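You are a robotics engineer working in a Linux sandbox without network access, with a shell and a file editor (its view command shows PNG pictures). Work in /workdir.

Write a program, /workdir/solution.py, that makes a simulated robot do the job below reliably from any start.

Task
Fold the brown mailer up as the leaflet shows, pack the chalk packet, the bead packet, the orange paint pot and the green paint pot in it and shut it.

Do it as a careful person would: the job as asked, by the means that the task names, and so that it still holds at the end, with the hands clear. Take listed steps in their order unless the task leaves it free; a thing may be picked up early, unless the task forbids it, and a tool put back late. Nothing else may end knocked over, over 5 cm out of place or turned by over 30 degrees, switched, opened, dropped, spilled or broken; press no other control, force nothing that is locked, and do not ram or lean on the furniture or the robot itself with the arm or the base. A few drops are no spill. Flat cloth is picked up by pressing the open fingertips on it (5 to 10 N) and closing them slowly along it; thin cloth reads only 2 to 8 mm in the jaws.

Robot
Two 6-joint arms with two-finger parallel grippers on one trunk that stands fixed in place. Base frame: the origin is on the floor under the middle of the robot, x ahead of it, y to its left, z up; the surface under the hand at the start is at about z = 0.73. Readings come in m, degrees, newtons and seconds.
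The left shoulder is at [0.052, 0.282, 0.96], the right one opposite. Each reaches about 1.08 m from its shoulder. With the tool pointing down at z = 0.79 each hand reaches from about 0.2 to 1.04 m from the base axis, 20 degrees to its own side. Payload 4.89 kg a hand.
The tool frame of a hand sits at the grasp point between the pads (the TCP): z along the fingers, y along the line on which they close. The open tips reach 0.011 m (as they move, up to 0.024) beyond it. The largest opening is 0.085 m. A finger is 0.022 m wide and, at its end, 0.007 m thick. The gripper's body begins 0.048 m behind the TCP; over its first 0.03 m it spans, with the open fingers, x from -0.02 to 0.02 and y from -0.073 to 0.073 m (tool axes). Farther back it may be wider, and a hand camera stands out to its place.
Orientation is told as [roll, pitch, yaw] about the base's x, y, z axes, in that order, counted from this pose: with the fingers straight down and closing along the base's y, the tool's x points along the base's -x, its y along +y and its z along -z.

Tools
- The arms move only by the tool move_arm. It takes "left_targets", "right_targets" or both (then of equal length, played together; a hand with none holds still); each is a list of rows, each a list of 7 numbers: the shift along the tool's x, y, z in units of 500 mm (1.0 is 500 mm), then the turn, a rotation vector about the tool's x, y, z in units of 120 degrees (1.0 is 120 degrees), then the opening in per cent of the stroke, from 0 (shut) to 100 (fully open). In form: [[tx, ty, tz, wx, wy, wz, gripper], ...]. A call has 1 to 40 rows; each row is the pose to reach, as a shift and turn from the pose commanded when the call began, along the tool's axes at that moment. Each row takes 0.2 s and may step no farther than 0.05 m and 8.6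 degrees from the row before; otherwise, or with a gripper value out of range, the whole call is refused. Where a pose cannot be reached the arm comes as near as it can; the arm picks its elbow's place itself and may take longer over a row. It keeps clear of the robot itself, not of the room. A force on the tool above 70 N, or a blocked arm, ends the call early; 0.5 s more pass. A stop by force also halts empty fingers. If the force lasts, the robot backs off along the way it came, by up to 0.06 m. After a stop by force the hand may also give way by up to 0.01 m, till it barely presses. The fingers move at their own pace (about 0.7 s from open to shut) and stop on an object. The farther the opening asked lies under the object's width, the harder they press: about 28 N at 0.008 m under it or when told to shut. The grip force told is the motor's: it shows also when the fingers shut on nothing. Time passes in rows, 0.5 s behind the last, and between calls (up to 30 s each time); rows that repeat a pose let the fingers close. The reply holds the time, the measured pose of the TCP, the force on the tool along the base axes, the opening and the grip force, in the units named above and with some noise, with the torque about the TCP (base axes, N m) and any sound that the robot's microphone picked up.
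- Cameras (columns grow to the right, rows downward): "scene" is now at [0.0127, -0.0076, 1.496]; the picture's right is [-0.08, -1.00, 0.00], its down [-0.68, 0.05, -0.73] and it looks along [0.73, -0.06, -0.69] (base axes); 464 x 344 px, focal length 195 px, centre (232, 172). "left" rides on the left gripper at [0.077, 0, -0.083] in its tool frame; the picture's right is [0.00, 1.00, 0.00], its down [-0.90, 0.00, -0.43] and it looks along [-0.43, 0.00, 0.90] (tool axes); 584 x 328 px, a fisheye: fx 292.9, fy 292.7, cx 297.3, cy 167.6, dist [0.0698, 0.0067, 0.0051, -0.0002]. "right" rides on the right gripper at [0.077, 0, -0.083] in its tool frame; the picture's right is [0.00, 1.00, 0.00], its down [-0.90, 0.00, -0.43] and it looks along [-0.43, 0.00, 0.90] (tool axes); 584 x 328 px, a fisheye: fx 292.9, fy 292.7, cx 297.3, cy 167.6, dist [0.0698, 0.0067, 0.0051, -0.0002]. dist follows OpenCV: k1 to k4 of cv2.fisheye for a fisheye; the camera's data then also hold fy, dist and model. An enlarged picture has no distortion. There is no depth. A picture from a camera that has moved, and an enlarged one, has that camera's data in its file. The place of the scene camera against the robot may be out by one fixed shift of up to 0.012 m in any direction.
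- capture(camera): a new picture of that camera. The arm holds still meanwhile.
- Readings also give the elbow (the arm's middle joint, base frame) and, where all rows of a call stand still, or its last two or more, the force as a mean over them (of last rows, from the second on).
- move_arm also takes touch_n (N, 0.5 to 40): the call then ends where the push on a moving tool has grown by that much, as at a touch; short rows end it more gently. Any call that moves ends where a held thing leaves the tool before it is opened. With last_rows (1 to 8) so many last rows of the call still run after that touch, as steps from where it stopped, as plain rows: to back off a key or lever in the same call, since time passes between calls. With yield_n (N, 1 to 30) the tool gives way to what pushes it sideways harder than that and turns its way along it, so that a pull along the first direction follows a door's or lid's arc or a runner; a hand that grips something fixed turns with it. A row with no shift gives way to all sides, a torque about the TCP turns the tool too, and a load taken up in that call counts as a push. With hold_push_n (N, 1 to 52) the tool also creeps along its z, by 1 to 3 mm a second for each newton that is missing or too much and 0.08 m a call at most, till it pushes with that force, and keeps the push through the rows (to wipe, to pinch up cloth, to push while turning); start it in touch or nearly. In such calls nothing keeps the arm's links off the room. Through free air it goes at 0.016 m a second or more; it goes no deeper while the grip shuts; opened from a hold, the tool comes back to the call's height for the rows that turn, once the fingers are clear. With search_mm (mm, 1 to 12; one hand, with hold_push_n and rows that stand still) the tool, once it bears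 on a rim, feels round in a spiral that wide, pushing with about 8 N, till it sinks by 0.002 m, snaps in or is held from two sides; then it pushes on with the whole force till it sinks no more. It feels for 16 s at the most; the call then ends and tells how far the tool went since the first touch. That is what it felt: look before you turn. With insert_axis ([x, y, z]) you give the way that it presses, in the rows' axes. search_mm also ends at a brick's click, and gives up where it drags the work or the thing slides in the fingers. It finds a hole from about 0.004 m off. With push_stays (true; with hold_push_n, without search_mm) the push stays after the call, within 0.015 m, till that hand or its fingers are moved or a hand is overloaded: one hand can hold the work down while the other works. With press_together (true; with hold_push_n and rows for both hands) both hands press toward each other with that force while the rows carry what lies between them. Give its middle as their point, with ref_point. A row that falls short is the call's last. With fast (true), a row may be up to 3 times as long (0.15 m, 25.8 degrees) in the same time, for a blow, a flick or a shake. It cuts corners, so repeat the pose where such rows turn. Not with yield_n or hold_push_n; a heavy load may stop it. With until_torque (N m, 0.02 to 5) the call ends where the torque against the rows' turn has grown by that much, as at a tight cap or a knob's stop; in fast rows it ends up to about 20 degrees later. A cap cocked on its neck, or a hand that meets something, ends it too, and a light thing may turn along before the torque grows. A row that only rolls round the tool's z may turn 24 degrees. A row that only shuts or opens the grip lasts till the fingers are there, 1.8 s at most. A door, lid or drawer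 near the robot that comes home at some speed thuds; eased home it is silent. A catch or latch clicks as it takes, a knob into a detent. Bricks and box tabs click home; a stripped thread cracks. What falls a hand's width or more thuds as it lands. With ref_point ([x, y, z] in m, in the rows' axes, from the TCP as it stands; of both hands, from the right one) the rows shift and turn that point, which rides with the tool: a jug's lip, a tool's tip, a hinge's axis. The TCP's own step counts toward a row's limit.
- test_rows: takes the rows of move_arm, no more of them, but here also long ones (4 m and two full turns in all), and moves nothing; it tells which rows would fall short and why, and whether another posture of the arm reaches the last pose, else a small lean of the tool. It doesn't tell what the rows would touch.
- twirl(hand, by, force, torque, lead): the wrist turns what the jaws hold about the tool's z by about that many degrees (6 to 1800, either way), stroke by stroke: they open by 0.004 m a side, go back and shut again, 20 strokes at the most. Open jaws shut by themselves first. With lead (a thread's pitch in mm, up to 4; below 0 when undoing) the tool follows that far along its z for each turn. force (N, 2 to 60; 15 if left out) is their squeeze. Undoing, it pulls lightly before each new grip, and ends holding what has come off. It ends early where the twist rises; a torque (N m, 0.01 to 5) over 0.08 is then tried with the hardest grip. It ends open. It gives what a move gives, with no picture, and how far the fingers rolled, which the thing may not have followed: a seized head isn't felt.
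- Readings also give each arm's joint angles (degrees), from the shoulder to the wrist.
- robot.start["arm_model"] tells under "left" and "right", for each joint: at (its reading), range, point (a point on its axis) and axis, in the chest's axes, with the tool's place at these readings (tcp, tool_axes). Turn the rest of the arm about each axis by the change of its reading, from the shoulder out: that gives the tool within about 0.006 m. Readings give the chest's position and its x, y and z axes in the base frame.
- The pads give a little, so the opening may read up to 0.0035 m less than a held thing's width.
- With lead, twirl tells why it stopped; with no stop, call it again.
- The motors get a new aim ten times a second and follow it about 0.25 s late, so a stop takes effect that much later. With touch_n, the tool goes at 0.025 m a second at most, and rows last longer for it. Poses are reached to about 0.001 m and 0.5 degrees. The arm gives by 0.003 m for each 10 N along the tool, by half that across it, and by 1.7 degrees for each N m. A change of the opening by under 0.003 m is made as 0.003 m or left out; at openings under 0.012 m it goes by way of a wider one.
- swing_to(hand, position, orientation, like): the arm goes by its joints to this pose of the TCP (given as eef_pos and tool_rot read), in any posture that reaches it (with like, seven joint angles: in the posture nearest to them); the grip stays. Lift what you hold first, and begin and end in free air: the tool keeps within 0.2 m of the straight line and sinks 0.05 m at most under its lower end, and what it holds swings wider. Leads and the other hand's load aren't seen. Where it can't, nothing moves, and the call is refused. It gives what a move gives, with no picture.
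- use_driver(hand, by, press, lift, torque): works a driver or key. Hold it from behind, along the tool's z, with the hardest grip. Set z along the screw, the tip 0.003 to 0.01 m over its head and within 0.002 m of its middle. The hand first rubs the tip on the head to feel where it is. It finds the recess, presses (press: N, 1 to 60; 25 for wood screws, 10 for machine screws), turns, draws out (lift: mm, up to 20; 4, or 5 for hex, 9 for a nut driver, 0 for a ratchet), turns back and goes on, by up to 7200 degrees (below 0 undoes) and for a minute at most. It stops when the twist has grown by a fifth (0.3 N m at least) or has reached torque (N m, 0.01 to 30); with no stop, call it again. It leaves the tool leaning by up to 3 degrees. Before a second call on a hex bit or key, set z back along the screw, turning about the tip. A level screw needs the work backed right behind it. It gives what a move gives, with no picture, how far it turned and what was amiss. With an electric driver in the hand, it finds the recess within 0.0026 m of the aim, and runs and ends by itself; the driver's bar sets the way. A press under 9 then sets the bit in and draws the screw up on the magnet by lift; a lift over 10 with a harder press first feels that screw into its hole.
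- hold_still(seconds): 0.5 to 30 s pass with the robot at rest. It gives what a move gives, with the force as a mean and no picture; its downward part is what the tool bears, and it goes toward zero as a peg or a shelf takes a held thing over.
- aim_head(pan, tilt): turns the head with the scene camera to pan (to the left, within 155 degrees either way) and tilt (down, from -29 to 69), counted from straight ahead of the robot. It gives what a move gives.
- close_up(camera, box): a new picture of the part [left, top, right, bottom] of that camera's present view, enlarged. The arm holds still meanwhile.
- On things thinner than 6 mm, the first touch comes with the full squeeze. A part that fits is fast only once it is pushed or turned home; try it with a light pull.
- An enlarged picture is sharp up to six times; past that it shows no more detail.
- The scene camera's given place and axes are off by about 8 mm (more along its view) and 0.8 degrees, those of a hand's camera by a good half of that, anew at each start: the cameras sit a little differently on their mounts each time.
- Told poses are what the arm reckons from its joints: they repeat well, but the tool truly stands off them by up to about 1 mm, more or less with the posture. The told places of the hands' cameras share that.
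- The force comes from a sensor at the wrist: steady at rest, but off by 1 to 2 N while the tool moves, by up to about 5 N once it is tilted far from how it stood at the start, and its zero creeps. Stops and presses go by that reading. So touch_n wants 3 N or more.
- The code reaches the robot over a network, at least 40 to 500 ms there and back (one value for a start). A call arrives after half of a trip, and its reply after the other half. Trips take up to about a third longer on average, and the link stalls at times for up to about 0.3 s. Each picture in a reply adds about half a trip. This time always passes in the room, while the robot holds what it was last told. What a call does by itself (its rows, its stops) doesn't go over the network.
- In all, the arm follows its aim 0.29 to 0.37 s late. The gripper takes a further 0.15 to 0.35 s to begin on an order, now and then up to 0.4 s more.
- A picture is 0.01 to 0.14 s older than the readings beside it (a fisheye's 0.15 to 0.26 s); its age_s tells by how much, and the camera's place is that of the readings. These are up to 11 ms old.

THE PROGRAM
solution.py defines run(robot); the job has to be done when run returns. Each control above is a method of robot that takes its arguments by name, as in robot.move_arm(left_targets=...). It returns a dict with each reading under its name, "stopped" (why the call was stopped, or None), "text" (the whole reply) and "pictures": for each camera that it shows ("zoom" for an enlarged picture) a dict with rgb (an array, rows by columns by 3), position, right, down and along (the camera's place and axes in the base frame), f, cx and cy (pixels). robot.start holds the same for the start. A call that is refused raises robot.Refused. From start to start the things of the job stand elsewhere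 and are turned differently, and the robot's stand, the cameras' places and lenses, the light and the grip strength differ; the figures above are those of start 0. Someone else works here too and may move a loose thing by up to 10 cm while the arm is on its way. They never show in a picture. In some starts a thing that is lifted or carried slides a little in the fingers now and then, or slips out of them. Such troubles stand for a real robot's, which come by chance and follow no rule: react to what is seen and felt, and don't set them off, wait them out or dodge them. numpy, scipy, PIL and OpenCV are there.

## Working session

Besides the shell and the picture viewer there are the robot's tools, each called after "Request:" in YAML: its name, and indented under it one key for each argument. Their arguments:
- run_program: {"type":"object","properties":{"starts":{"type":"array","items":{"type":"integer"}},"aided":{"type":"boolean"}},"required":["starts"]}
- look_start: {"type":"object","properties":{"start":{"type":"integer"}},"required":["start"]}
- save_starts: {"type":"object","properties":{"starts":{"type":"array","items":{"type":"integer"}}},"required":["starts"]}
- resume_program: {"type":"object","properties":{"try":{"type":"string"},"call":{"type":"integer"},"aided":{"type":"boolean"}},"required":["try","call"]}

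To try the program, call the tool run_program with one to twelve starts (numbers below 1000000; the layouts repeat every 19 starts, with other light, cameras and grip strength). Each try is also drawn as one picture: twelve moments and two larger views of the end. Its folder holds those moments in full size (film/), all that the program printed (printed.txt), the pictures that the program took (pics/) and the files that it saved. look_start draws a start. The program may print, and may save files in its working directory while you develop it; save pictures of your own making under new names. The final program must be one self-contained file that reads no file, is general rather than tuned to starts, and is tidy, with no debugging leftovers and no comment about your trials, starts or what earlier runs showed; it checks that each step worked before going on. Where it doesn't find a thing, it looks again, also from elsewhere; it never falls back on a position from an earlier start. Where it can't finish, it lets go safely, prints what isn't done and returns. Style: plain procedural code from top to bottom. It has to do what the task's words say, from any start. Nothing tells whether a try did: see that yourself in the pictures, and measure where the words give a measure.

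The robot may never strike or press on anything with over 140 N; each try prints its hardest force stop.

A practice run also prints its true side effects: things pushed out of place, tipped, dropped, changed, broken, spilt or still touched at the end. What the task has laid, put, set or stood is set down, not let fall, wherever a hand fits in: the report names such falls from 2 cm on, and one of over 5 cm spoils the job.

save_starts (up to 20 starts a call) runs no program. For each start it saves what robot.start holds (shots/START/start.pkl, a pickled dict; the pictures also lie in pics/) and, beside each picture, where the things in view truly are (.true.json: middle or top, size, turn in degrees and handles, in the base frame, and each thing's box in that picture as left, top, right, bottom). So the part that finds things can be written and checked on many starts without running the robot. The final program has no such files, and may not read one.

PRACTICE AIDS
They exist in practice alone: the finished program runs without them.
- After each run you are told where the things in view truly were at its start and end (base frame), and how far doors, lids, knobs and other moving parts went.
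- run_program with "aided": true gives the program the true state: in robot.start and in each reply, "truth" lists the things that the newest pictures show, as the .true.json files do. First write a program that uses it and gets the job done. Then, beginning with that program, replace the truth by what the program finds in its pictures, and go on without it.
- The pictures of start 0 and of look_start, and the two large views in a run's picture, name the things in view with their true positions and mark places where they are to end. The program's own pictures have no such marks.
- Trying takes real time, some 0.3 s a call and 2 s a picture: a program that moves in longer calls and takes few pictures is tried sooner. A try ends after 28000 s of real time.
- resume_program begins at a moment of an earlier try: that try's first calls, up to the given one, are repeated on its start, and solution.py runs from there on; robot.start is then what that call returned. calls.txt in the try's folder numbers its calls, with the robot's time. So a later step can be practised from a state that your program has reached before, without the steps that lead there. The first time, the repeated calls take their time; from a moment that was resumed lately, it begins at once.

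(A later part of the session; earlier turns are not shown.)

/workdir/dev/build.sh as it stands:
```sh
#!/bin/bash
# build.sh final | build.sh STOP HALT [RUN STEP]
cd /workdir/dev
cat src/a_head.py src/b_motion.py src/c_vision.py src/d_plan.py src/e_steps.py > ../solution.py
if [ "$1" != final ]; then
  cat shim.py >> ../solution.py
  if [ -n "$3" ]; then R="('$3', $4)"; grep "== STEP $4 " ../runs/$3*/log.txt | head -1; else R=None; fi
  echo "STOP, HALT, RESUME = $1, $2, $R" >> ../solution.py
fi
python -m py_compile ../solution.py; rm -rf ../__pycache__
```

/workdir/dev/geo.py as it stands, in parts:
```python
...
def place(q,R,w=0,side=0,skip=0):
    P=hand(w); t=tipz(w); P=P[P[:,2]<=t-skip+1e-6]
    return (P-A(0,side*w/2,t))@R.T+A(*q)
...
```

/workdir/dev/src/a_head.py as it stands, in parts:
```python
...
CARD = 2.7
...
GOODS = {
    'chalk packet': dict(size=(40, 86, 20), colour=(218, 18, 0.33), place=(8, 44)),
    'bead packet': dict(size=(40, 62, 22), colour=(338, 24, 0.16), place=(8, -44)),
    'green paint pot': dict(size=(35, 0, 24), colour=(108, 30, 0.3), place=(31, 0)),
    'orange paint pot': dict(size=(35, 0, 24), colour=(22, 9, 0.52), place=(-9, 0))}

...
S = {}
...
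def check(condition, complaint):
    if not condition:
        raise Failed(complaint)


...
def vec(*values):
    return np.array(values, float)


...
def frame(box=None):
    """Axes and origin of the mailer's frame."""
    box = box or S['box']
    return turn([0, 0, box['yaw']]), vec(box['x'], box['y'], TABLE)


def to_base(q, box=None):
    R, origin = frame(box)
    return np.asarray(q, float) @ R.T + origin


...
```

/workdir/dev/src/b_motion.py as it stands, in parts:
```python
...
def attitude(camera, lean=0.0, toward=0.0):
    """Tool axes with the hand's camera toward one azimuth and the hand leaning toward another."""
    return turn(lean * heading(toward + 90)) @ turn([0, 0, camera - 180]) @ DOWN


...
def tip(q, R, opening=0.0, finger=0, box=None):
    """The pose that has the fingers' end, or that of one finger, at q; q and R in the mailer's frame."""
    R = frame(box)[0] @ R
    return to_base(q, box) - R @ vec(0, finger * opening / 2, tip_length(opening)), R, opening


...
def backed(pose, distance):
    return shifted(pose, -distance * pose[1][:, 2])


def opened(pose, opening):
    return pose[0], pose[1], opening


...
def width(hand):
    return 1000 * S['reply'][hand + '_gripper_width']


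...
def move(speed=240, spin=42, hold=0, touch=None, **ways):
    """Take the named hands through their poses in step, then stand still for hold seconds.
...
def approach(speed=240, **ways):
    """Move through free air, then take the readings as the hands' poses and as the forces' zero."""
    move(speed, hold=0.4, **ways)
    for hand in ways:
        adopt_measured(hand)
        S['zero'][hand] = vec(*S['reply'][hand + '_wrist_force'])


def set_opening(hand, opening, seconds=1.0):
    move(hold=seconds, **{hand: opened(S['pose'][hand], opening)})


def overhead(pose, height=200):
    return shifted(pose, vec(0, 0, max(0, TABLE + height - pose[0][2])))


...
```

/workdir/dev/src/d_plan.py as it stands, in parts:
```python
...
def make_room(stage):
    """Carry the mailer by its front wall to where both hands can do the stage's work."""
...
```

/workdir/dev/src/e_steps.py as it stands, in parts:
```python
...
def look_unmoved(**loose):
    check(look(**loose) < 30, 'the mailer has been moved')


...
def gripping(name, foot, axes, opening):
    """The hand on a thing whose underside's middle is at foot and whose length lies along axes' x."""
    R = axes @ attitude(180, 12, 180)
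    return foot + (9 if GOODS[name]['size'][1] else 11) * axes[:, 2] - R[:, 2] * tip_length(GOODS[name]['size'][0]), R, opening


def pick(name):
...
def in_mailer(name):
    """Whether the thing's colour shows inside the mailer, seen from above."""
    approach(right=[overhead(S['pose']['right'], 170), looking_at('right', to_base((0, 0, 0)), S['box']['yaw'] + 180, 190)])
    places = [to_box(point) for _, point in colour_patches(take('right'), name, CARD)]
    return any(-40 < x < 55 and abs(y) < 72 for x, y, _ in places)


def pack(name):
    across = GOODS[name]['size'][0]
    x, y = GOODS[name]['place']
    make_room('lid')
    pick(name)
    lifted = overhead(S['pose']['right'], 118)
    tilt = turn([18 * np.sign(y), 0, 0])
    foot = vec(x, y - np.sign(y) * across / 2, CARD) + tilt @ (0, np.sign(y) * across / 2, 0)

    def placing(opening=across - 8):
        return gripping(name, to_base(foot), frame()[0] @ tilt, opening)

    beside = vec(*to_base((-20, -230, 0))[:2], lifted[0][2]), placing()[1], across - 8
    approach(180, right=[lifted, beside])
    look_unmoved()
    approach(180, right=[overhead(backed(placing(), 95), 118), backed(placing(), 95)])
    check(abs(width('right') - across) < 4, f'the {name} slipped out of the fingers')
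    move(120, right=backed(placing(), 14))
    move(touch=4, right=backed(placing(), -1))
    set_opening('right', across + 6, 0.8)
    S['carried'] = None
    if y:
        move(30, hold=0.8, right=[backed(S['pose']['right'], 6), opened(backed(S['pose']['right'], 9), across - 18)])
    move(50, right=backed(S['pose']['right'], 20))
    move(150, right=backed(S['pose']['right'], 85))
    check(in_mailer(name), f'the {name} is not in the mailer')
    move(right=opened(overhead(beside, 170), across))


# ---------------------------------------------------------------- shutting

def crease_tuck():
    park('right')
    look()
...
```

View /workdir/runs/048_start17/film.png

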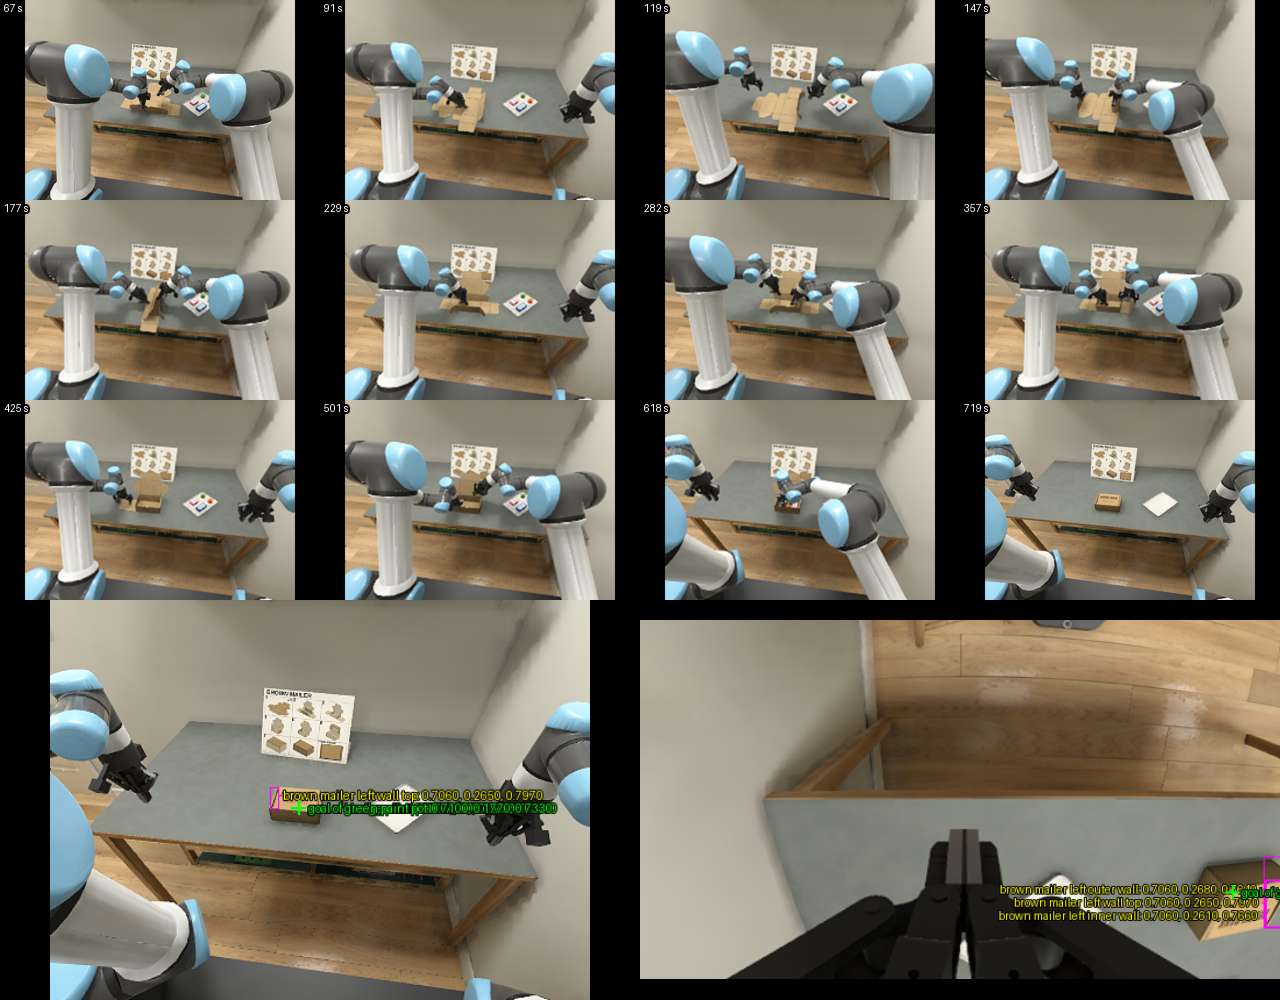

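```bash
cd /workdir/dev; python - <<'E'
p='src/e_steps.py'; s=open(p).read()
a=s.index("def pack(name):"); b=s.index("# ---------------------------------------------------------------- shutting")
s=s[:a]+'''def pack(name):
    """A pot is set down in its place. A packet is set down near the middle and slid to its side."""
    across = GOODS[name]['size'][0]
    x, y = GOODS[name]['place']
    side = np.sign(y)

    def placing():
        return gripping(name, to_base((x, 18 * side, CARD)), frame()[0], across - 8)

    make_room('lid')
    pick(name)
    lifted = overhead(S['pose']['right'], 118)
    beside = vec(*to_base((-20, -230, 0))[:2], lifted[0][2]), placing()[1], across - 8
    approach(180, right=[lifted, beside])
    look_unmoved()
    approach(180, right=[overhead(backed(placing(), 95), 118), backed(placing(), 95)])
    move(120, right=backed(placing(), 16))
    check(abs(width('right') - across) < 4, f'the {name} slipped out of the fingers')
    move(touch=4, right=backed(placing(), -1))
    set_opening('right', across + 6, 0.8)
    S['carried'] = None
    move(50, right=backed(S['pose']['right'], 30))
    if side:
        set_opening('right', 0, 0.6)
        R = attitude(180, 12, 180)
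        move(70, right=[tip((x - 4, -18 * side, 40), R), tip((x, -18 * side, 9), R)])
        move(40, hold=0.2, right=[tip((x, y - side * (across / 2 + 13), 9), R), tip((x, 10 * side, 12), R)])
    move(150, right=backed(S['pose']['right'], 90))
    check(in_mailer(name), f'the {name} is not in the mailer')
    move(right=opened(overhead(beside, 170), across))


'''+s[b:]
open(p,'w').write(s)
p='src/a_head.py'; s=open(p).read()
s=s.replace("place=(8, 44)","place=(10, 54)").replace("place=(8, -44)","place=(10, -54)").replace("place=(31, 0)","place=(34, 0)").replace("place=(-9, 0)","place=(-5, 0)")
open(p,'w').write(s)
E
./build.sh None True; nproc
```

```text
2
```

Request:
run_program:
  starts: [8,18,14,3,11,0]
  aided: true

```text
start 8: the program ran to its end; ended at 58 s after 31 calls; force stops 0; side effects: kit is still touched; kit front is still touched; picture: runs/049_start8/film.png
truly, at the start (base frame, m): brown mailer middle [0.844, 0.274, 0.731], turned 66.0 degrees; chalk packet middle [0.841, -0.173, 0.744], turned 171.0 degrees; brown mailer inside top [0.84, 0.276, 0.733], turned 66.0 degrees; bead packet middle [0.77, -0.161, 0.745], turned 171.0 degrees; orange paint pot middle [0.858, -0.067, 0.746], turned 171.0 degrees; green paint pot middle [0.787, -0.056, 0.746], turned 171.0 degrees; brown mailer left lid wing middle [0.636, 0.252, 0.731], turned to 0.0 degrees (shut 90.0, open 0.0); brown mailer tuck flap middle [0.599, 0.381, 0.731], turned to -0.0 degrees (shut 90.0, open 0.0); brown mailer lid middle [0.678, 0.347, 0.731], turned to -0.0 degrees (shut 90.0, open 0.0); brown mailer left back ear middle [0.716, 0.206, 0.731], turned to 0.0 degrees (shut 90.0, open 0.0); brown mailer back wall middle [0.76, 0.311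, 0.731], turned to -0.0 degrees (shut 90.0, open 0.0); brown mailer right lid wing middle [0.719, 0.442, 0.731], turned to 0.0 degrees (shut 90.0, open 0.0); brown mailer left outer wall middle [0.795, 0.161, 0.731], turned to -0.0 degrees (shut 90.0, open 0.0); goods tray middle [0.811, -0.133, 0.736], turned 171.0 degrees; brown mailer left wall top middle [0.78, 0.128, 0.731], turned to 0.0 degrees (shut 90.0, open 0.0); brown mailer left inner wall middle [0.766, 0.096, 0.731], turned to 0.0 degrees (shut 90.0, open 0.0)
truly, at the end (base frame, m): brown mailer middle [0.844, 0.274, 0.731], turned 66.0 degrees; chalk packet middle [0.841, -0.173, 0.744], turned 171.0 degrees; brown mailer inside top [0.84, 0.276, 0.733], turned 66.0 degrees; bead packet middle [0.77, -0.161, 0.745], turned 171.0 degrees; orange paint pot middle [0.858, -0.067, 0.746], turned 171.0 degrees; green paint pot middle [0.787, -0.056, 0.746], turned 171.0 degrees; brown mailer front wall middle [0.927, 0.238, 0.731], turned to -0.0 degrees (shut 90.0, open 0.0); brown mailer back wall middle [0.76, 0.311, 0.731], turned to 0.0 degrees (shut 90.0, open 0.0); brown mailer right front ear middle [0.972, 0.343, 0.731], turned to 0.0 degrees (shut 90.0, open 0.0); brown mailer right outer wall middle [0.893, 0.388, 0.731], turned to 0.0 degrees (shut 90.0, open 0.0); brown mailer left outer wall middle [0.794, 0.161, 0.731], turned to 0.0 degrees (shut 90.0, open 0.0); brown mailer left back ear middle [0.716, 0.206, 0.731], turned to 0.0 degrees (shut 90.0, open 0.0); brown mailer right back ear middle [0.807, 0.415, 0.731], turned to 0.0 degrees (shut 90.0, open 0.0); brown mailer right wall top middle [0.908, 0.42, 0.732], turned to -0.0 degrees (shut 90.0, open 0.0); brown mailer left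 front ear middle [0.881, 0.134, 0.731], turned to 0.0 degrees (shut 90.0, open 0.0); brown mailer left wall top middle [0.78, 0.128, 0.732], turned to -0.0 degrees (shut 90.0, open 0.0)
truly, parts that move: brown mailer left lid wing turns from 90 (shut) to 0 (open) degrees: 0 at the start, 0 to 0 on the way, 0 at the end; brown mailer tuck flap turns from 90 (shut) to 0 (open) degrees: -0 at the start, -0 to -0 on the way, -0 at the end; brown mailer lid turns from 90 (shut) to 0 (open) degrees: -0 at the start, -0 to -0 on the way, -0 at the end; brown mailer left back ear turns from 90 (shut) to 0 (open) degrees: 0 at the start, 0 to 0 on the way, 0 at the end; brown mailer back wall turns from 90 (shut) to 0 (open) degrees: -0 at the start, -0 to -0 on the way, 0 at the end; brown mailer right lid wing turns from 90 (shut) to 0 (open) degrees: 0 at the start, 0 to 0 on the way, 0 at the end; brown mailer left outer wall turns from 90 (shut) to 0 (open) degrees: -0 at the start, -0 to -0 on the way, 0 at the end; brown mailer left wall top turns from 90 (shut) to 0 (open) degrees: 0 at the start, 0 to 0 on the way, -0 at the end

start 18: the program ran to its end; ended at 97 s after 44 calls; force stops 0; side effects: kit front is still touched; picture: runs/049_start18/film.png
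truly, at the start (base frame, m): brown mailer middle [0.787, 0.187, 0.731], turned -69.0 degrees; chalk packet middle [0.886, -0.292, 0.744], turned 161.0 degrees; brown mailer inside top [0.791, 0.188, 0.733], turned -69.0 degrees; bead packet middle [0.818, -0.268, 0.745], turned 161.0 degrees; orange paint pot middle [0.921, -0.191, 0.746], turned 161.0 degrees; green paint pot middle [0.853, -0.167, 0.746], turned 161.0 degrees; brown mailer left front ear middle [0.663, 0.261, 0.731], turned to -0.0 degrees (shut 90.0, open 0.0); brown mailer front wall middle [0.702, 0.154, 0.731], turned to 0.0 degrees (shut 90.0, open 0.0); brown mailer left wall top middle [0.731, 0.336, 0.731], turned to 0.0 degrees (shut 90.0, open 0.0); brown mailer left outer wall middle [0.743, 0.302, 0.731], turned to -0.0 degrees (shut 90.0, open 0.0); brown mailer left inner wall middle [0.718, 0.369, 0.731], turned to 0.0 degrees (shut 90.0, open 0.0); brown mailer left back ear middle [0.831, 0.325, 0.731], turned to 0.0 degrees (shut 90.0, open 0.0); brown mailer right front ear middle [0.743, 0.048, 0.731], turned to -0.0 degrees (shut 90.0, open 0.0); brown mailer back wall middle [0.873, 0.219, 0.731], turned to -0.0 degrees (shut 90.0, open 0.0); brown mailer right outer wall middle [0.831, 0.071, 0.731], turned to -0.0 degrees (shut 90.0, open 0.0); goods tray middle [0.863, -0.247, 0.736], turned 161.0 degrees
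truly, at the end (base frame, m): brown mailer middle [0.843, 0.207, 0.732], turned -70.0 degrees; chalk packet middle [0.886, -0.292, 0.744], turned 161.0 degrees; brown mailer inside top [0.846, 0.209, 0.733], turned -70.0 degrees; bead packet middle [0.818, -0.268, 0.745], turned 161.0 degrees; orange paint pot middle [0.921, -0.191, 0.746], turned 161.0 degrees; green paint pot middle [0.853, -0.167, 0.746], turned 161.0 degrees; brown mailer front wall middle [0.768, 0.18, 0.756], turned to 50.5 degrees (shut 90.0, open 0.0); brown mailer left front ear middle [0.729, 0.286, 0.756], turned to 0.0 degrees (shut 90.0, open 0.0); brown mailer left outer wall middle [0.8, 0.323, 0.732], turned to 0.0 degrees (shut 90.0, open 0.0); brown mailer right front ear middle [0.809, 0.073, 0.756], turned to 0.0 degrees (shut 90.0, open 0.0); brown mailer left wall top middle [0.787, 0.357, 0.732], turned to 0.0 degrees (shut 90.0, open 0.0); brown mailer right outer wall middle [0.886, 0.092, 0.732], turned to 0.0 degrees (shut 90.0, open 0.0); brown mailer left inner wall middle [0.775, 0.39, 0.732], turned to -0.0 degrees (shut 90.0, open 0.0); brown mailer back wall middle [0.929, 0.239, 0.732], turned to -0.0 degrees (shut 90.0, open 0.0); brown mailer left back ear middle [0.888, 0.345, 0.732], turned to 0.0 degrees (shut 90.0, open 0.0); brown mailer right wall top middle [0.898, 0.058, 0.732], turned to 0.0 degrees (shut 90.0, open 0.0)
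truly, parts that move: brown mailer left front ear turns from 90 (shut) to 0 (open) degrees: -0 at the start, -0 to -0 on the way, 0 at the end; brown mailer front wall turns from 90 (shut) to 0 (open) degrees: 0 at the start, 0 to 89.9 on the way, 50.5 at the end; brown mailer left wall top turns from 90 (shut) to 0 (open) degrees: 0 at the start, 0 to 0 on the way, 0 at the end; brown mailer left outer wall turns from 90 (shut) to 0 (open) degrees: -0 at the start, -0 to -0 on the way, 0 at the end; brown mailer left inner wall turns from 90 (shut) to 0 (open) degrees: 0 at the start, 0 to 0 on the way, -0 at the end; brown mailer left back ear turns from 90 (shut) to 0 (open) degrees: 0 at the start, 0 to 0 on the way, 0 at the end; brown mailer right front ear turns from 90 (shut) to 0 (open) degrees: -0 at the start, -0 to -0 on the way, 0 at the end; brown mailer back wall turns from 90 (shut) to 0 (open) degrees: -0 at the start, -0 to 0.3 on the way, -0 at the end

start 14: the program ran to its end; ended at 108 s after 44 calls; force stops 1, the hardest at 70 N; side effects: kit is still touched; kit front is still touched; picture: runs/049_start14/film.png
truly, at the start (base frame, m): brown mailer middle [0.719, 0.107, 0.731], turned -72.0 degrees; chalk packet middle [0.878, -0.277, 0.744], turned 173.0 degrees; brown mailer inside top [0.723, 0.108, 0.733], turned -72.0 degrees; bead packet middle [0.807, -0.269, 0.745], turned 173.0 degrees; orange paint pot middle [0.891, -0.171, 0.746], turned 173.0 degrees; green paint pot middle [0.819, -0.163, 0.746], turned 173.0 degrees; brown mailer left front ear middle [0.599, 0.188, 0.731], turned to -0.0 degrees (shut 90.0, open 0.0); brown mailer front wall middle [0.632, 0.08, 0.731], turned to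 0.0 degrees (shut 90.0, open 0.0); brown mailer left outer wall middle [0.682, 0.225, 0.731], turned to -0.0 degrees (shut 90.0, open 0.0); brown mailer right front ear middle [0.668, -0.028, 0.731], turned to -0.0 degrees (shut 90.0, open 0.0); brown mailer left wall top middle [0.671, 0.259, 0.731], turned to 0.0 degrees (shut 90.0, open 0.0); brown mailer left inner wall middle [0.661, 0.293, 0.731], turned to 0.0 degrees (shut 90.0, open 0.0); goods tray middle [0.847, -0.238, 0.736], turned 173.0 degrees; brown mailer right outer wall middle [0.757, -0.011, 0.731], turned to -0.0 degrees (shut 90.0, open 0.0); brown mailer left back ear middle [0.771, 0.243, 0.731], turned to 0.0 degrees (shut 90.0, open 0.0); brown mailer back wall middle [0.807, 0.135, 0.731], turned to -0.0 degrees (shut 90.0, open 0.0)
truly, at the end (base frame, m): brown mailer middle [0.761, 0.112, 0.731], turned 0.0 degrees; chalk packet middle [0.878, -0.277, 0.744], turned 173.0 degrees; brown mailer inside top [0.761, 0.116, 0.733], turned 0.0 degrees; bead packet middle [0.807, -0.269, 0.745], turned 173.0 degrees; orange paint pot middle [0.891, -0.171, 0.746], turned 173.0 degrees; green paint pot middle [0.819, -0.163, 0.746], turned 173.0 degrees; brown mailer front wall middle [0.76, 0.076, 0.753], turned to 137.3 degrees (shut 90.0, open 0.0); brown mailer back wall middle [0.761, 0.203, 0.732], turned to 0.0 degrees (shut 90.0, open 0.0); brown mailer left front ear middle [0.647, 0.074, 0.755], turned to -6.3 degrees (shut 90.0, open 0.0); brown mailer left back ear middle [0.647, 0.203, 0.732], turned to 0.6 degrees (shut 90.0, open 0.0); brown mailer left outer wall middle [0.637, 0.112, 0.732], turned to 0.4 degrees (shut 90.0, open 0.0); brown mailer left wall top middle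 [0.601, 0.113, 0.732], turned to -0.0 degrees (shut 90.0, open 0.0); brown mailer lid middle [0.762, 0.293, 0.732], turned to -0.0 degrees (shut 90.0, open 0.0); brown mailer right front ear middle [0.874, 0.073, 0.755], turned to -6.3 degrees (shut 90.0, open 0.0); brown mailer left lid wing middle [0.658, 0.294, 0.732], turned to 0.3 degrees (shut 90.0, open 0.0); brown mailer right back ear middle [0.875, 0.201, 0.732], turned to 0.1 degrees (shut 90.0, open 0.0)
truly, parts that move: brown mailer left front ear turns from 90 (shut) to 0 (open) degrees: -0 at the start, -7.1 to -0 on the way, -6.3 at the end; brown mailer front wall turns from 90 (shut) to 0 (open) degrees: 0 at the start, 0 to 137.4 on the way, 137.3 at the end; brown mailer left outer wall turns from 90 (shut) to 0 (open) degrees: -0 at the start, -0.1 to 0.4 on the way, 0.4 at the end; brown mailer right front ear turns from 90 (shut) to 0 (open) degrees: -0 at the start, -7.1 to -0 on the way, -6.3 at the end; brown mailer left wall top turns from 90 (shut) to 0 (open) degrees: 0 at the start, 0 to 0 on the way, -0 at the end; brown mailer left inner wall turns from 90 (shut) to 0 (open) degrees: 0 at the start, 0 to 0 on the way, -0 at the end; brown mailer right outer wall turns from 90 (shut) to 0 (open) degrees: -0 at the start, -0 to 0.1 on the way, 0 at the end; brown mailer left back ear turns from 90 (shut) to 0 (open) degrees: 0 at the start, 0 to 0.6 on the way, 0.6 at the end

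start 3: the program ran to its end; ended at 495 s after 162 calls; force stops 0; side effects: kit is still touched; kit left side is still touched; kit left inner is still touched; picture: runs/049_start3/film.png
truly, at the start (base frame, m): brown mailer middle [0.571, 0.035, 0.731], turned -106.0 degrees; chalk packet middle [0.808, -0.257, 0.744], turned -118.0 degrees; brown mailer inside top [0.575, 0.034, 0.733], turned -106.0 degrees; bead packet middle [0.775, -0.321, 0.745], turned -118.0 degrees; orange paint pot middle [0.713, -0.208, 0.746], turned -118.0 degrees; green paint pot middle [0.68, -0.271, 0.746], turned -118.0 degrees; brown mailer left back ear middle [0.689, 0.12, 0.731], turned to 0.0 degrees (shut 90.0, open 0.0); brown mailer left outer wall middle [0.605, 0.154, 0.731], turned to -0.0 degrees (shut 90.0, open 0.0); brown mailer left wall top middle [0.614, 0.188, 0.731], turned to 0.0 degrees (shut 90.0, open 0.0); brown mailer left inner wall middle [0.624, 0.222, 0.731], turned to 0.0 degrees (shut 90.0, open 0.0); brown mailer left lid wing middle [0.774, 0.085, 0.731], turned to 0.0 degrees (shut 90.0, open 0.0); brown mailer back wall middle [0.659, 0.01, 0.731], turned to -0.0 degrees (shut 90.0, open 0.0); brown mailer left front ear middle [0.515, 0.169, 0.731], turned to -0.0 degrees (shut 90.0, open 0.0); brown mailer lid middle [0.746, -0.014, 0.731], turned to -0.0 degrees (shut 90.0, open 0.0); brown mailer front wall middle [0.483, 0.06, 0.731], turned to 0.0 degrees (shut 90.0, open 0.0); brown mailer right back ear middle [0.627, -0.099, 0.731], turned to 0.0 degrees (shut 90.0, open 0.0)
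truly, at the end (base frame, m): brown mailer middle [0.572, 0.032, 0.731], turned -90.0 degrees; chalk packet middle [0.804, -0.259, 0.744], turned -116.0 degrees; brown mailer inside top [0.576, 0.032, 0.733], turned -90.0 degrees; bead packet middle [0.772, -0.324, 0.745], turned -115.0 degrees; orange paint pot middle [0.708, -0.212, 0.746], turned -116.0 degrees; green paint pot middle [0.676, -0.277, 0.746], turned -116.0 degrees; brown mailer left front ear middle [0.539, 0.12, 0.763], turned to 89.5 degrees (shut 90.0, open 0.0); brown mailer left wall top middle [0.572, 0.12, 0.796], turned to 95.0 degrees (shut 90.0, open 0.0); brown mailer left inner wall middle [0.572, 0.107, 0.766], turned to 67.5 degrees (shut 90.0, open 0.0); brown mailer left outer wall middle [0.572, 0.123, 0.764], turned to 89.1 degrees (shut 90.0, open 0.0); brown mailer right inner wall middle [0.572, -0.052, 0.766], turned to 99.8 degrees (shut 90.0, open 0.0); brown mailer front wall middle [0.512, 0.032, 0.764], turned to 88.3 degrees (shut 90.0, open 0.0); brown mailer left back ear middle [0.606, 0.119, 0.764], turned to 89.5 degrees (shut 90.0, open 0.0); brown mailer right outer wall middle [0.572, -0.059, 0.764], turned to 89.6 degrees (shut 90.0, open 0.0); brown mailer back wall middle [0.632, 0.032, 0.764], turned to 88.1 degrees (shut 90.0, open 0.0); brown mailer right front ear middle [0.538, -0.056, 0.763], turned to 89.5 degrees (shut 90.0, open 0.0)
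truly, parts that move: brown mailer left back ear turns from 90 (shut) to 0 (open) degrees: 0 at the start, -52.7 to 144.6 on the way, 89.5 at the end; brown mailer left outer wall turns from 90 (shut) to 0 (open) degrees: -0 at the start, -0 to 89.1 on the way, 89.1 at the end; brown mailer left wall top turns from 90 (shut) to 0 (open) degrees: 0 at the start, -0.1 to 98.2 on the way, 95 at the end; brown mailer left inner wall turns from 90 (shut) to 0 (open) degrees: 0 at the start, -1.5 to 67.5 on the way, 67.5 at the end; brown mailer left lid wing turns from 90 (shut) to 0 (open) degrees: 0 at the start, 0 to 0.1 on the way, 0 at the end; brown mailer back wall turns from 90 (shut) to 0 (open) degrees: -0 at the start, -0 to 155.4 on the way, 88.1 at the end; brown mailer left front ear turns from 90 (shut) to 0 (open) degrees: -0 at the start, -77.5 to 149.1 on the way, 89.5 at the end; brown mailer lid turns from 90 (shut) to 0 (open) degrees: -0 at the start, -47.8 to 17.6 on the way, -21.1 at the end

start 11: the program ran to its end; ended at 63 s after 31 calls; force stops 0; side effects: kit is still touched; picture: runs/049_start11/film.png
truly, at the start (base frame, m): brown mailer middle [0.736, 0.191, 0.731], turned -32.0 degrees; chalk packet middle [0.754, -0.178, 0.744], turned 174.0 degrees; brown mailer inside top [0.738, 0.195, 0.733], turned -32.0 degrees; bead packet middle [0.682, -0.171, 0.745], turned 174.0 degrees; orange paint pot middle [0.765, -0.071, 0.746], turned 174.0 degrees; green paint pot middle [0.693, -0.064, 0.746], turned 174.0 degrees; brown mailer left back ear middle [0.686, 0.328, 0.731], turned to 0.0 degrees (shut 90.0, open 0.0); brown mailer back wall middle [0.784, 0.269, 0.731], turned to -0.0 degrees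 (shut 90.0, open 0.0); brown mailer left outer wall middle [0.631, 0.256, 0.731], turned to -0.0 degrees (shut 90.0, open 0.0); brown mailer left wall top middle [0.6, 0.275, 0.731], turned to 0.0 degrees (shut 90.0, open 0.0); brown mailer left inner wall middle [0.57, 0.293, 0.731], turned to 0.0 degrees (shut 90.0, open 0.0); brown mailer left lid wing middle [0.743, 0.4, 0.731], turned to 0.0 degrees (shut 90.0, open 0.0); brown mailer left front ear middle [0.592, 0.174, 0.731], turned to -0.0 degrees (shut 90.0, open 0.0); brown mailer lid middle [0.831, 0.346, 0.731], turned to -0.0 degrees (shut 90.0, open 0.0); brown mailer front wall middle [0.688, 0.114, 0.731], turned to 0.0 degrees (shut 90.0, open 0.0); brown mailer right back ear middle [0.88, 0.208, 0.731], turned to 0.0 degrees (shut 90.0, open 0.0)
truly, at the end (base frame, m): brown mailer middle [0.736, 0.191, 0.731], turned -32.0 degrees; chalk packet middle [0.754, -0.178, 0.744], turned 174.0 degrees; brown mailer inside top [0.738, 0.195, 0.733], turned -32.0 degrees; bead packet middle [0.682, -0.171, 0.745], turned 174.0 degrees; orange paint pot middle [0.765, -0.071, 0.746], turned 174.0 degrees; green paint pot middle [0.693, -0.064, 0.746], turned 174.0 degrees; brown mailer front wall middle [0.69, 0.116, 0.745], turned to 25.1 degrees (shut 90.0, open 0.0); brown mailer back wall middle [0.784, 0.269, 0.731], turned to 0.0 degrees (shut 90.0, open 0.0); brown mailer right front ear middle [0.787, 0.057, 0.745], turned to 0.0 degrees (shut 90.0, open 0.0); brown mailer left outer wall middle [0.631, 0.256, 0.731], turned to 0.0 degrees (shut 90.0, open 0.0); brown mailer right outer wall middle [0.841, 0.127, 0.731], turned to 0.0 degrees (shut 90.0, open 0.0); brown mailer left back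 ear middle [0.686, 0.328, 0.732], turned to 0.0 degrees (shut 90.0, open 0.0); brown mailer right back ear middle [0.88, 0.209, 0.732], turned to 0.0 degrees (shut 90.0, open 0.0); brown mailer right wall top middle [0.872, 0.108, 0.732], turned to -0.0 degrees (shut 90.0, open 0.0); brown mailer left front ear middle [0.593, 0.177, 0.745], turned to 0.0 degrees (shut 90.0, open 0.0); brown mailer left wall top middle [0.6, 0.275, 0.732], turned to -0.0 degrees (shut 90.0, open 0.0)
truly, parts that move: brown mailer left back ear turns from 90 (shut) to 0 (open) degrees: 0 at the start, 0 to 0 on the way, 0 at the end; brown mailer back wall turns from 90 (shut) to 0 (open) degrees: -0 at the start, -0 to -0 on the way, 0 at the end; brown mailer left outer wall turns from 90 (shut) to 0 (open) degrees: -0 at the start, -0 to -0 on the way, 0 at the end; brown mailer left wall top turns from 90 (shut) to 0 (open) degrees: 0 at the start, 0 to 0 on the way, -0 at the end; brown mailer left inner wall turns from 90 (shut) to 0 (open) degrees: 0 at the start, 0 to 0 on the way, 0 at the end; brown mailer left lid wing turns from 90 (shut) to 0 (open) degrees: 0 at the start, 0 to 0 on the way, 0 at the end; brown mailer left front ear turns from 90 (shut) to 0 (open) degrees: -0 at the start, -0 to -0 on the way, 0 at the end; brown mailer lid turns from 90 (shut) to 0 (open) degrees: -0 at the start, -0 to -0 on the way, -0 at the end

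start 0: the program ran to its end; ended at 759 s after 297 calls; force stops 0; side effects: none; picture: runs/049_start0/film.png
truly, at the start (base frame, m): brown mailer middle [0.772, 0.201, 0.731], turned -97.0 degrees; chalk packet middle [0.897, -0.291, 0.744], turned 149.0 degrees; brown mailer inside top [0.776, 0.2, 0.733], turned -97.0 degrees; bead packet middle [0.836, -0.254, 0.745], turned 149.0 degrees; orange paint pot middle [0.952, -0.199, 0.746], turned 149.0 degrees; green paint pot middle [0.891, -0.162, 0.746], turned 149.0 degrees; brown mailer front wall middle [0.681, 0.211, 0.731], turned to 0.0 degrees (shut 90.0, open 0.0); brown mailer left front ear middle [0.695, 0.324, 0.731], turned to -0.0 degrees (shut 90.0, open 0.0); brown mailer left outer wall middle [0.786, 0.323, 0.731], turned to -0.0 degrees (shut 90.0, open 0.0); brown mailer right front ear middle [0.669, 0.098, 0.731], turned to -0.0 degrees (shut 90.0, open 0.0); goods tray middle [0.885, -0.242, 0.736], turned 149.0 degrees; brown mailer left wall top middle [0.79, 0.359, 0.731], turned to 0.0 degrees (shut 90.0, open 0.0); brown mailer left inner wall middle [0.794, 0.394, 0.731], turned to 0.0 degrees (shut 90.0, open 0.0); brown mailer right outer wall middle [0.757, 0.078, 0.731], turned to -0.0 degrees (shut 90.0, open 0.0); brown mailer back wall middle [0.863, 0.19, 0.731], turned to -0.0 degrees (shut 90.0, open 0.0); brown mailer left back ear middle [0.874, 0.303, 0.731], turned to 0.0 degrees (shut 90.0, open 0.0)
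truly, at the end (base frame, m): brown mailer middle [0.743, 0.17, 0.731], turned -90.0 degrees; chalk packet middle [0.749, 0.226, 0.743], turned 90.0 degrees; brown mailer inside top [0.747, 0.17, 0.733], turned -90.0 degrees; bead packet middle [0.747, 0.112, 0.744], turned 90.0 degrees; orange paint pot middle [0.727, 0.17, 0.745], turned 135.0 degrees; green paint pot middle [0.773, 0.169, 0.745], turned 132.0 degrees; brown mailer left front ear middle [0.709, 0.257, 0.763], turned to 89.5 degrees (shut 90.0, open 0.0)
truly, parts that move: brown mailer front wall turns from 90 (shut) to 0 (open) degrees: 0 at the start, 0 to 160.4 on the way, 89.3 at the end; brown mailer left front ear turns from 90 (shut) to 0 (open) degrees: -0 at the start, -75.7 to 148.6 on the way, 89.5 at the end; brown mailer left outer wall turns from 90 (shut) to 0 (open) degrees: -0 at the start, -0 to 90.5 on the way, 89.7 at the end; brown mailer right front ear turns from 90 (shut) to 0 (open) degrees: -0 at the start, -75.7 to 149.4 on the way, 89.5 at the end; brown mailer left wall top turns from 90 (shut) to 0 (open) degrees: 0 at the start, -0.1 to 81.4 on the way, 79.5 at the end; brown mailer left inner wall turns from 90 (shut) to 0 (open) degrees: 0 at the start, -0.1 to 128.8 on the way, 100 at the end; brown mailer right outer wall turns from 90 (shut) to 0 (open) degrees: -0 at the start, -0 to 90.4 on the way, 89.7 at the end; brown mailer back wall turns from 90 (shut) to 0 (open) degrees: -0 at the start, -0 to 150.4 on the way, 90.9 at the end
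The mailer is folded, packed and shut.
```

```bash
cd /workdir; for s in 8 18 14 11; do echo "#### $s"; sed -n '/STEP 1 /,$p' runs/049_start$s/log.txt | cut -c1-250; done
```

```text
#### 8
== STEP 1 raise the front wall n=17 t=28 @0.5,-1.1,-0.1
   mounts [ 3.6  1.  -6.3 -0.3 -0.2  0.1 -5.2  0.5  5.2 -0.  -0.   0.2 -2.5 -1.9  5.   0.4 -0.1 -0. ] edge (np.float64(0.0), np.float64(668.0)) {'x': np.float64(843.988521336038), 'y': np.float64(272.83350316294985), 'yaw': np.float64(156.12135877151
18 33s approach:301<scoop<raise_front:908 | L(-8,-35,132.0) w85.3 F(-0,1,-0) @0.5,-1.1,-0.1  
   LOOK 19 moved 0.3 share 0.73 box 844,273,156.1 err @0.8,-1.0,-0.1
20 35s approach:301<scoop<raise_front:908 | L(-6,-35,13.7) w85.3 F(-0,0,0) @0.8,-1.0,-0.1  
21 36s scoop:879<raise_front:908 | L(-7,-35,4.6) w85.3 F(0,1,0)   
22 38s scoop:882<raise_front:908 | L(-91,-34,2.9) w85.3 F(0,0,0)   
23 42s approach:301<pin<scoop | R(26,51,140.4) w0.0 F(-0,-0,1)   !!{'right hand out of reach, approached as far as the arm can': 'row 16 (row 16: the arm would meet the other arm; short by 0.006 m and 1.0 degrees)'}
24 49s pin:333<scoop<raise_front:908 | R(25,-2,8.5) w0.0 F(-0,-0,1) @0.2,-2.3,-0.1  !!{'right hand out of reach, approached as far as the arm can': 'row 4 (row 4: joint 3 at its end (1 is at the shoulder); short by 0.007 m and 0.0 degrees)'}
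25 50s press:324<pin<scoop | R(25,-1,8.3) w0.0 F(-5,-3,14) @0.8,-1.0,-0.1  
26 52s press:324<pin<scoop | R(25,-1,8.2) w0.0 F(-7,-0,22)   
27 54s scoop:885<raise_front:908 | L(-79,-35,3.4) w85.3 F(-2,1,2) | R F(-6,-1,22)   
28 55s scoop:890<raise_front:908 | L(-76,-35,4.0) w85.3 F(-2,1,3) | R F(-6,-1,22)   
29 56s scoop:890<raise_front:908 | L(-73,-35,4.1) w85.3 F(-2,1,3) | R F(-6,-0,22)   
30 58s scoop:890<raise_front:908 | L(-70,-35,3.9) w85.3 F(-3,0,4) | R F(-6,-0,22)   
XX FAILED raise the front wall the edge of the flap was not caught
END
#### 18
== STEP 1 raise the front wall n=17 t=30 @-0.9,-1.2,0.4
   mounts [ 12.5   1.3 -12.7  -0.    0.6  -0.3  -4.6   5.8   0.6  -0.4  -0.3  -0.1  -3.4   1.8   6.5  -0.3   0.1  -0.3] edge (np.float64(0.0), np.float64(668.0)) {'x': np.float64(787.3725641012958), 'y': np.float64(188.42806675202866), 'yaw': np.floa
18 35s approach:301<scoop<raise_front:908 | R(-36,-53,240.3) w85.1 F(-1,-1,1) @-0.9,-1.2,0.4  !!{'right hand out of reach, approached as far as the arm can': 'row 15 (row 15: joint 3 at its end (1 is at the shoulder); short by 0.034 m and 6.0 degrees
   LOOK 19 moved 0.2 share 0.82 box 787,188,20.6 err @-0.7,-1.3,0.4
20 38s approach:301<scoop<raise_front:908 | R(-6,-36,14.4) w85.1 F(-0,0,0) @-0.7,-1.3,0.4  
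21 39s scoop:879<raise_front:908 | R(-7,-34,4.6) w85.1 F(-0,-0,2)   
22 42s scoop:882<raise_front:908 | R(-91,-34,3.1) w85.1 F(0,-0,0)   
23 46s approach:301<pin<scoop | L(26,-5,17.7) w0.0 F(-1,-1,1)   
24 48s pin:333<scoop<raise_front:908 | L(26,-5,7.6) w0.0 F(0,-0,2)   
25 50s press:324<pin<scoop | L(25,-5,7.4) w0.0 F(7,-3,18)   
26 51s press:324<pin<scoop | L(25,-5,7.4) w0.0 F(6,-3,24)   
27 54s scoop:885<raise_front:908 | L F(7,-3,24) | R(-82,-35,2.1) w85.6 F(-11,-1,2)   
28 55s scoop:890<raise_front:908 | L F(6,-3,24) | R(-81,-35,2.4) w85.6 F(-6,0,0)   
29 57s scoop:890<raise_front:908 | L F(7,-3,24) | R(-81,-35,2.1) w85.6 F(-9,-2,3)   
30 60s scoop:892<raise_front:908 | L F(7,-3,23) | R(-81,-35,1.6) w85.6 F(-11,-2,2)   
31 63s scoop:894<raise_front:908 | L F(6,-3,24) | R(-41,-35,60.9) w85.6 F(-5,0,3) F=69   
32 68s close_on_flap:803<scoop<raise_front:908 | L F(6,-3,24) | R(-60,-35,38.1) w3.2 F(-2,0,-0) F=90   
33 70s unpin:342<raise_front:911 | L(25,-5,12.1) w0.0 F(0,0,-1) @1.1,-2.0,0.4  
34 71s unpin:343<raise_front:911 | L(23,52,106.8) w0.0 F(-0,-0,-1) @1.1,-2.0,-0.6  
35 75s park:316<raise_front:912 | L(-201,428,266.3) w0.0 F(1,-0,-1) @1.1,-2.0,0.4  
== STEP 2 fold the front wall n=35 t=75 @1.1,-2.0,0.4
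   PLAN walls now -227 best 35 at [810. 120.  90.]
36 78s release_front:825<make_room<fold_front:917 | R(-75,-35,45.3) w68.5 F(-0,-0,-0) F=51 @18.2,-2.0,0.4  
37 79s release_front:826<make_room<fold_front:917 | R(-75,-35,114.1) w68.5 F(0,-0,-0)   
38 83s park:316<release_front<make_room | R(-530,-365,273.4) w68.5 F(0,0,-0)   
   LOOK 39 moved 0.8 share 0.65 box 806,195,20.7 err @-1.2,-1.6,0.3 F=50/51
   PLAN walls now -245 best 35 at [810. 120.  90.]
40 85s park:316<make_room<fold_front:917 | L(-220,429,266.3) w0.0 F(0,-0,-1) | R(-550,-364,273.4) w68.5 F(0,0,-0) @-1.2,-1.6,0.3  
41 89s approach:301<grip_front<make_room | L(-79,35,118.6) w85.1 F(0,-0,-1)   
42 91s grip_front:812<make_room<fold_front:917 | L(-78,35,32.4) w85.1 F(-0,0,0)   
43 97s close_on_flap:803<grip_front<make_room | L(-57,35,41.4) w9.6 F(2,-0,5) @39.3,-2.0,-0.7  
XX FAILED fold the front wall the flap is not in the fingers
END F=51
#### 14
== STEP 1 raise the front wall n=17 t=31 @-0.8,-0.2,0.5
   mounts [ 11.7  18.9 -19.2   0.5   0.   -0.2   6.6  -1.9  -3.7   0.3   0.2   0.   -6.1   2.3  11.7   0.3   0.4  -0.1] edge (np.float64(0.0), np.float64(620.0)) {'x': np.float64(719.6846780900024), 'y': np.float64(107.44373929735181), 'yaw': np.floa
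18 37s approach:301<scoop<raise_front:908 | L(-6,34,131.7) w85.3 F(0,0,-0) @-0.8,-0.2,0.5  
   LOOK 19 moved 0.1 share 0.64 box 720,107,17.5 err @-0.8,-0.2,0.5
20 39s approach:301<scoop<raise_front:908 | L(-7,35,14.5) w85.3 F(1,0,1)   
21 41s scoop:879<raise_front:908 | L(-7,35,5.2) w85.3 F(-0,-1,0)   
22 43s scoop:882<raise_front:908 | L(-91,35,4.3) w85.3 F(-0,-0,-1)   
23 49s approach:301<pin<scoop | R(25,4,17.0) w0.0 F(-1,1,1)   
24 50s pin:333<scoop<raise_front:908 | R(25,4,8.0) w0.0 F(-0,-0,2)   
25 52s press:324<pin<scoop | R(25,5,7.5) w0.0 F(5,-2,16) @-0.5,0.7,0.5  
26 54s press:324<pin<scoop | R(25,4,7.3) w0.0 F(6,-3,24)   
27 56s scoop:885<raise_front:908 | L(-81,35,1.7) w85.3 F(-7,2,1) | R F(6,-2,24)   
28 59s scoop:892<raise_front:908 | L(-81,34,1.9) w85.3 F(-10,-0,-0) | R F(6,-2,23)   
29 63s scoop:894<raise_front:908 | L(-42,35,61.5) w85.5 F(-7,0,5) | R F(7,-2,23) F=68 @-0.5,0.7,-0.5  
30 68s close_on_flap:803<scoop<raise_front:908 | L(-59,35,38.0) w2.9 F(-1,1,-0) | R F(6,-2,24) F=90   
31 69s unpin:342<raise_front:911 | R(25,5,12.2) w0.0 F(0,0,-1) @0.5,0.4,-0.5  
32 71s unpin:343<raise_front:911 | R(23,-51,107.1) w0.0 F(-0,0,-0)   
33 76s park:316<raise_front:912 | R(-421,-338,261.7) w0.0 F(1,-1,-1)   
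== STEP 2 fold the front wall n=33 t=76 @0.5,0.4,-0.5
   PLAN walls now -180 best 35 at [760. 110.  90.]
34 82s make_room:854<fold_front:917 | L(-18,-74,38.5) w2.9 F(-0,0,0) @33.5,-27.8,72.5  
35 85s release_front:825<make_room<fold_front:917 | L(-75,35,45.7) w68.4 F(-0,0,-1) F=48 @19.0,1.0,0.0  
36 86s release_front:826<make_room<fold_front:917 | L(-75,35,113.2) w68.4 F(-0,1,-1)   
37 90s park:316<release_front<make_room | L(429,310,273.5) w68.4 F(-0,0,-0)   
   LOOK 38 moved 1.9 share 0.79 box 760,109,89.5 err @-0.2,0.5,0.5 F=48/48
39 96s approach:301<pin<fold_front:918 | L(25,35,17.0) w0.0 F(-1,2,0) @-0.2,0.5,0.5  
40 98s pin:333<fold_front:918 | L(25,34,10.0) w0.0 F(-0,-0,0) @-0.2,-0.5,0.5  
41 99s press:324<pin<fold_front:918 | L(25,35,9.6) w0.0 F(-1,-3,16) @-0.2,0.5,0.5  
42 104s approach:301<fold_front:920 | L F(-2,-4,16) | R(-117,35,9.7) w0.0 F(-0,-0,-0)   
43 107s fold_front:921 | L F(1,1,0) | R(-20,33,38.2) w0.0 F(-1,1,4) F=137 lfe=-7 rfe=-7 @2.8,-1.4,0.5 !!stopped in row 15 (left hand): the force on the tool passed its limit at 70 N (the readings are from after the stop); the commanded pose is now th
XX FAILED fold the front wall the arm was stopped: stopped in row 15 (left hand): the force on the tool passed its limit at 70 N (the readings are from after the stop); the commanded pose is now the measured one
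END F=137 lfe=-7 rfe=-7
#### 11
== STEP 1 raise the front wall n=17 t=28 @0.3,-0.6,-0.2
   mounts [-7.2  7.6 -7.7 -0.  -0.3 -0.   1.1 -4.1 10.2 -0.2 -0.2  0.2  2.2  0.8 -0.9 -0.   0.3  0. ] edge (np.float64(0.0), np.float64(516.0)) {'x': np.float64(735.3537398452728), 'y': np.float64(191.04584637439075), 'yaw': np.float64(58.16286384365
18 34s approach:301<scoop<raise_front:908 | R(-24,-34,238.3) w85.2 F(-0,-1,-1) @0.3,-0.6,-0.2  !!{'right hand out of reach, approached as far as the arm can': 'row 19 (row 19: joint 3 at its end (1 is at the shoulder); short by 0.018 m and 4.0 degree
   LOOK 19 moved 0.1 share 0.97 box 735,191,58.2 err @0.3,-0.5,-0.2
20 37s approach:301<scoop<raise_front:908 | R(-7,-35,15.3) w85.2 F(0,0,1) @0.3,-0.5,-0.2  
21 38s scoop:879<raise_front:908 | R(-7,-35,4.8) w85.2 F(-1,0,1)   
22 40s scoop:882<raise_front:908 | R(-90,-34,3.5) w85.2 F(-0,0,1)   
23 44s approach:301<pin<scoop | L(25,-5,16.9) w0.0 F(-0,0,0)   
24 46s pin:333<scoop<raise_front:908 | L(26,-5,8.4) w0.0 F(0,-1,0)   
25 47s press:324<pin<scoop | L(25,-5,8.1) w0.0 F(2,-3,20)   
26 49s press:324<pin<scoop | L(25,-5,8.1) w0.0 F(4,-5,24)   
27 51s scoop:885<raise_front:908 | L F(4,-5,24) | R(-80,-35,2.2) w85.7 F(-9,-0,2)   
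28 54s scoop:892<raise_front:908 | L F(4,-5,24) | R(-81,-35,1.7) w85.2 F(-9,1,1)   
29 58s scoop:894<raise_front:908 | L F(4,-4,25) | R(-40,-34,59.1) w85.2 F(-1,0,0) F=25   
30 62s close_on_flap:803<scoop<raise_front:908 | L F(4,-4,24) | R(-59,-35,38.4) w0.0 F(-0,-0,0)   
XX FAILED raise the front wall the flap is not in the fingers
END F=25
```

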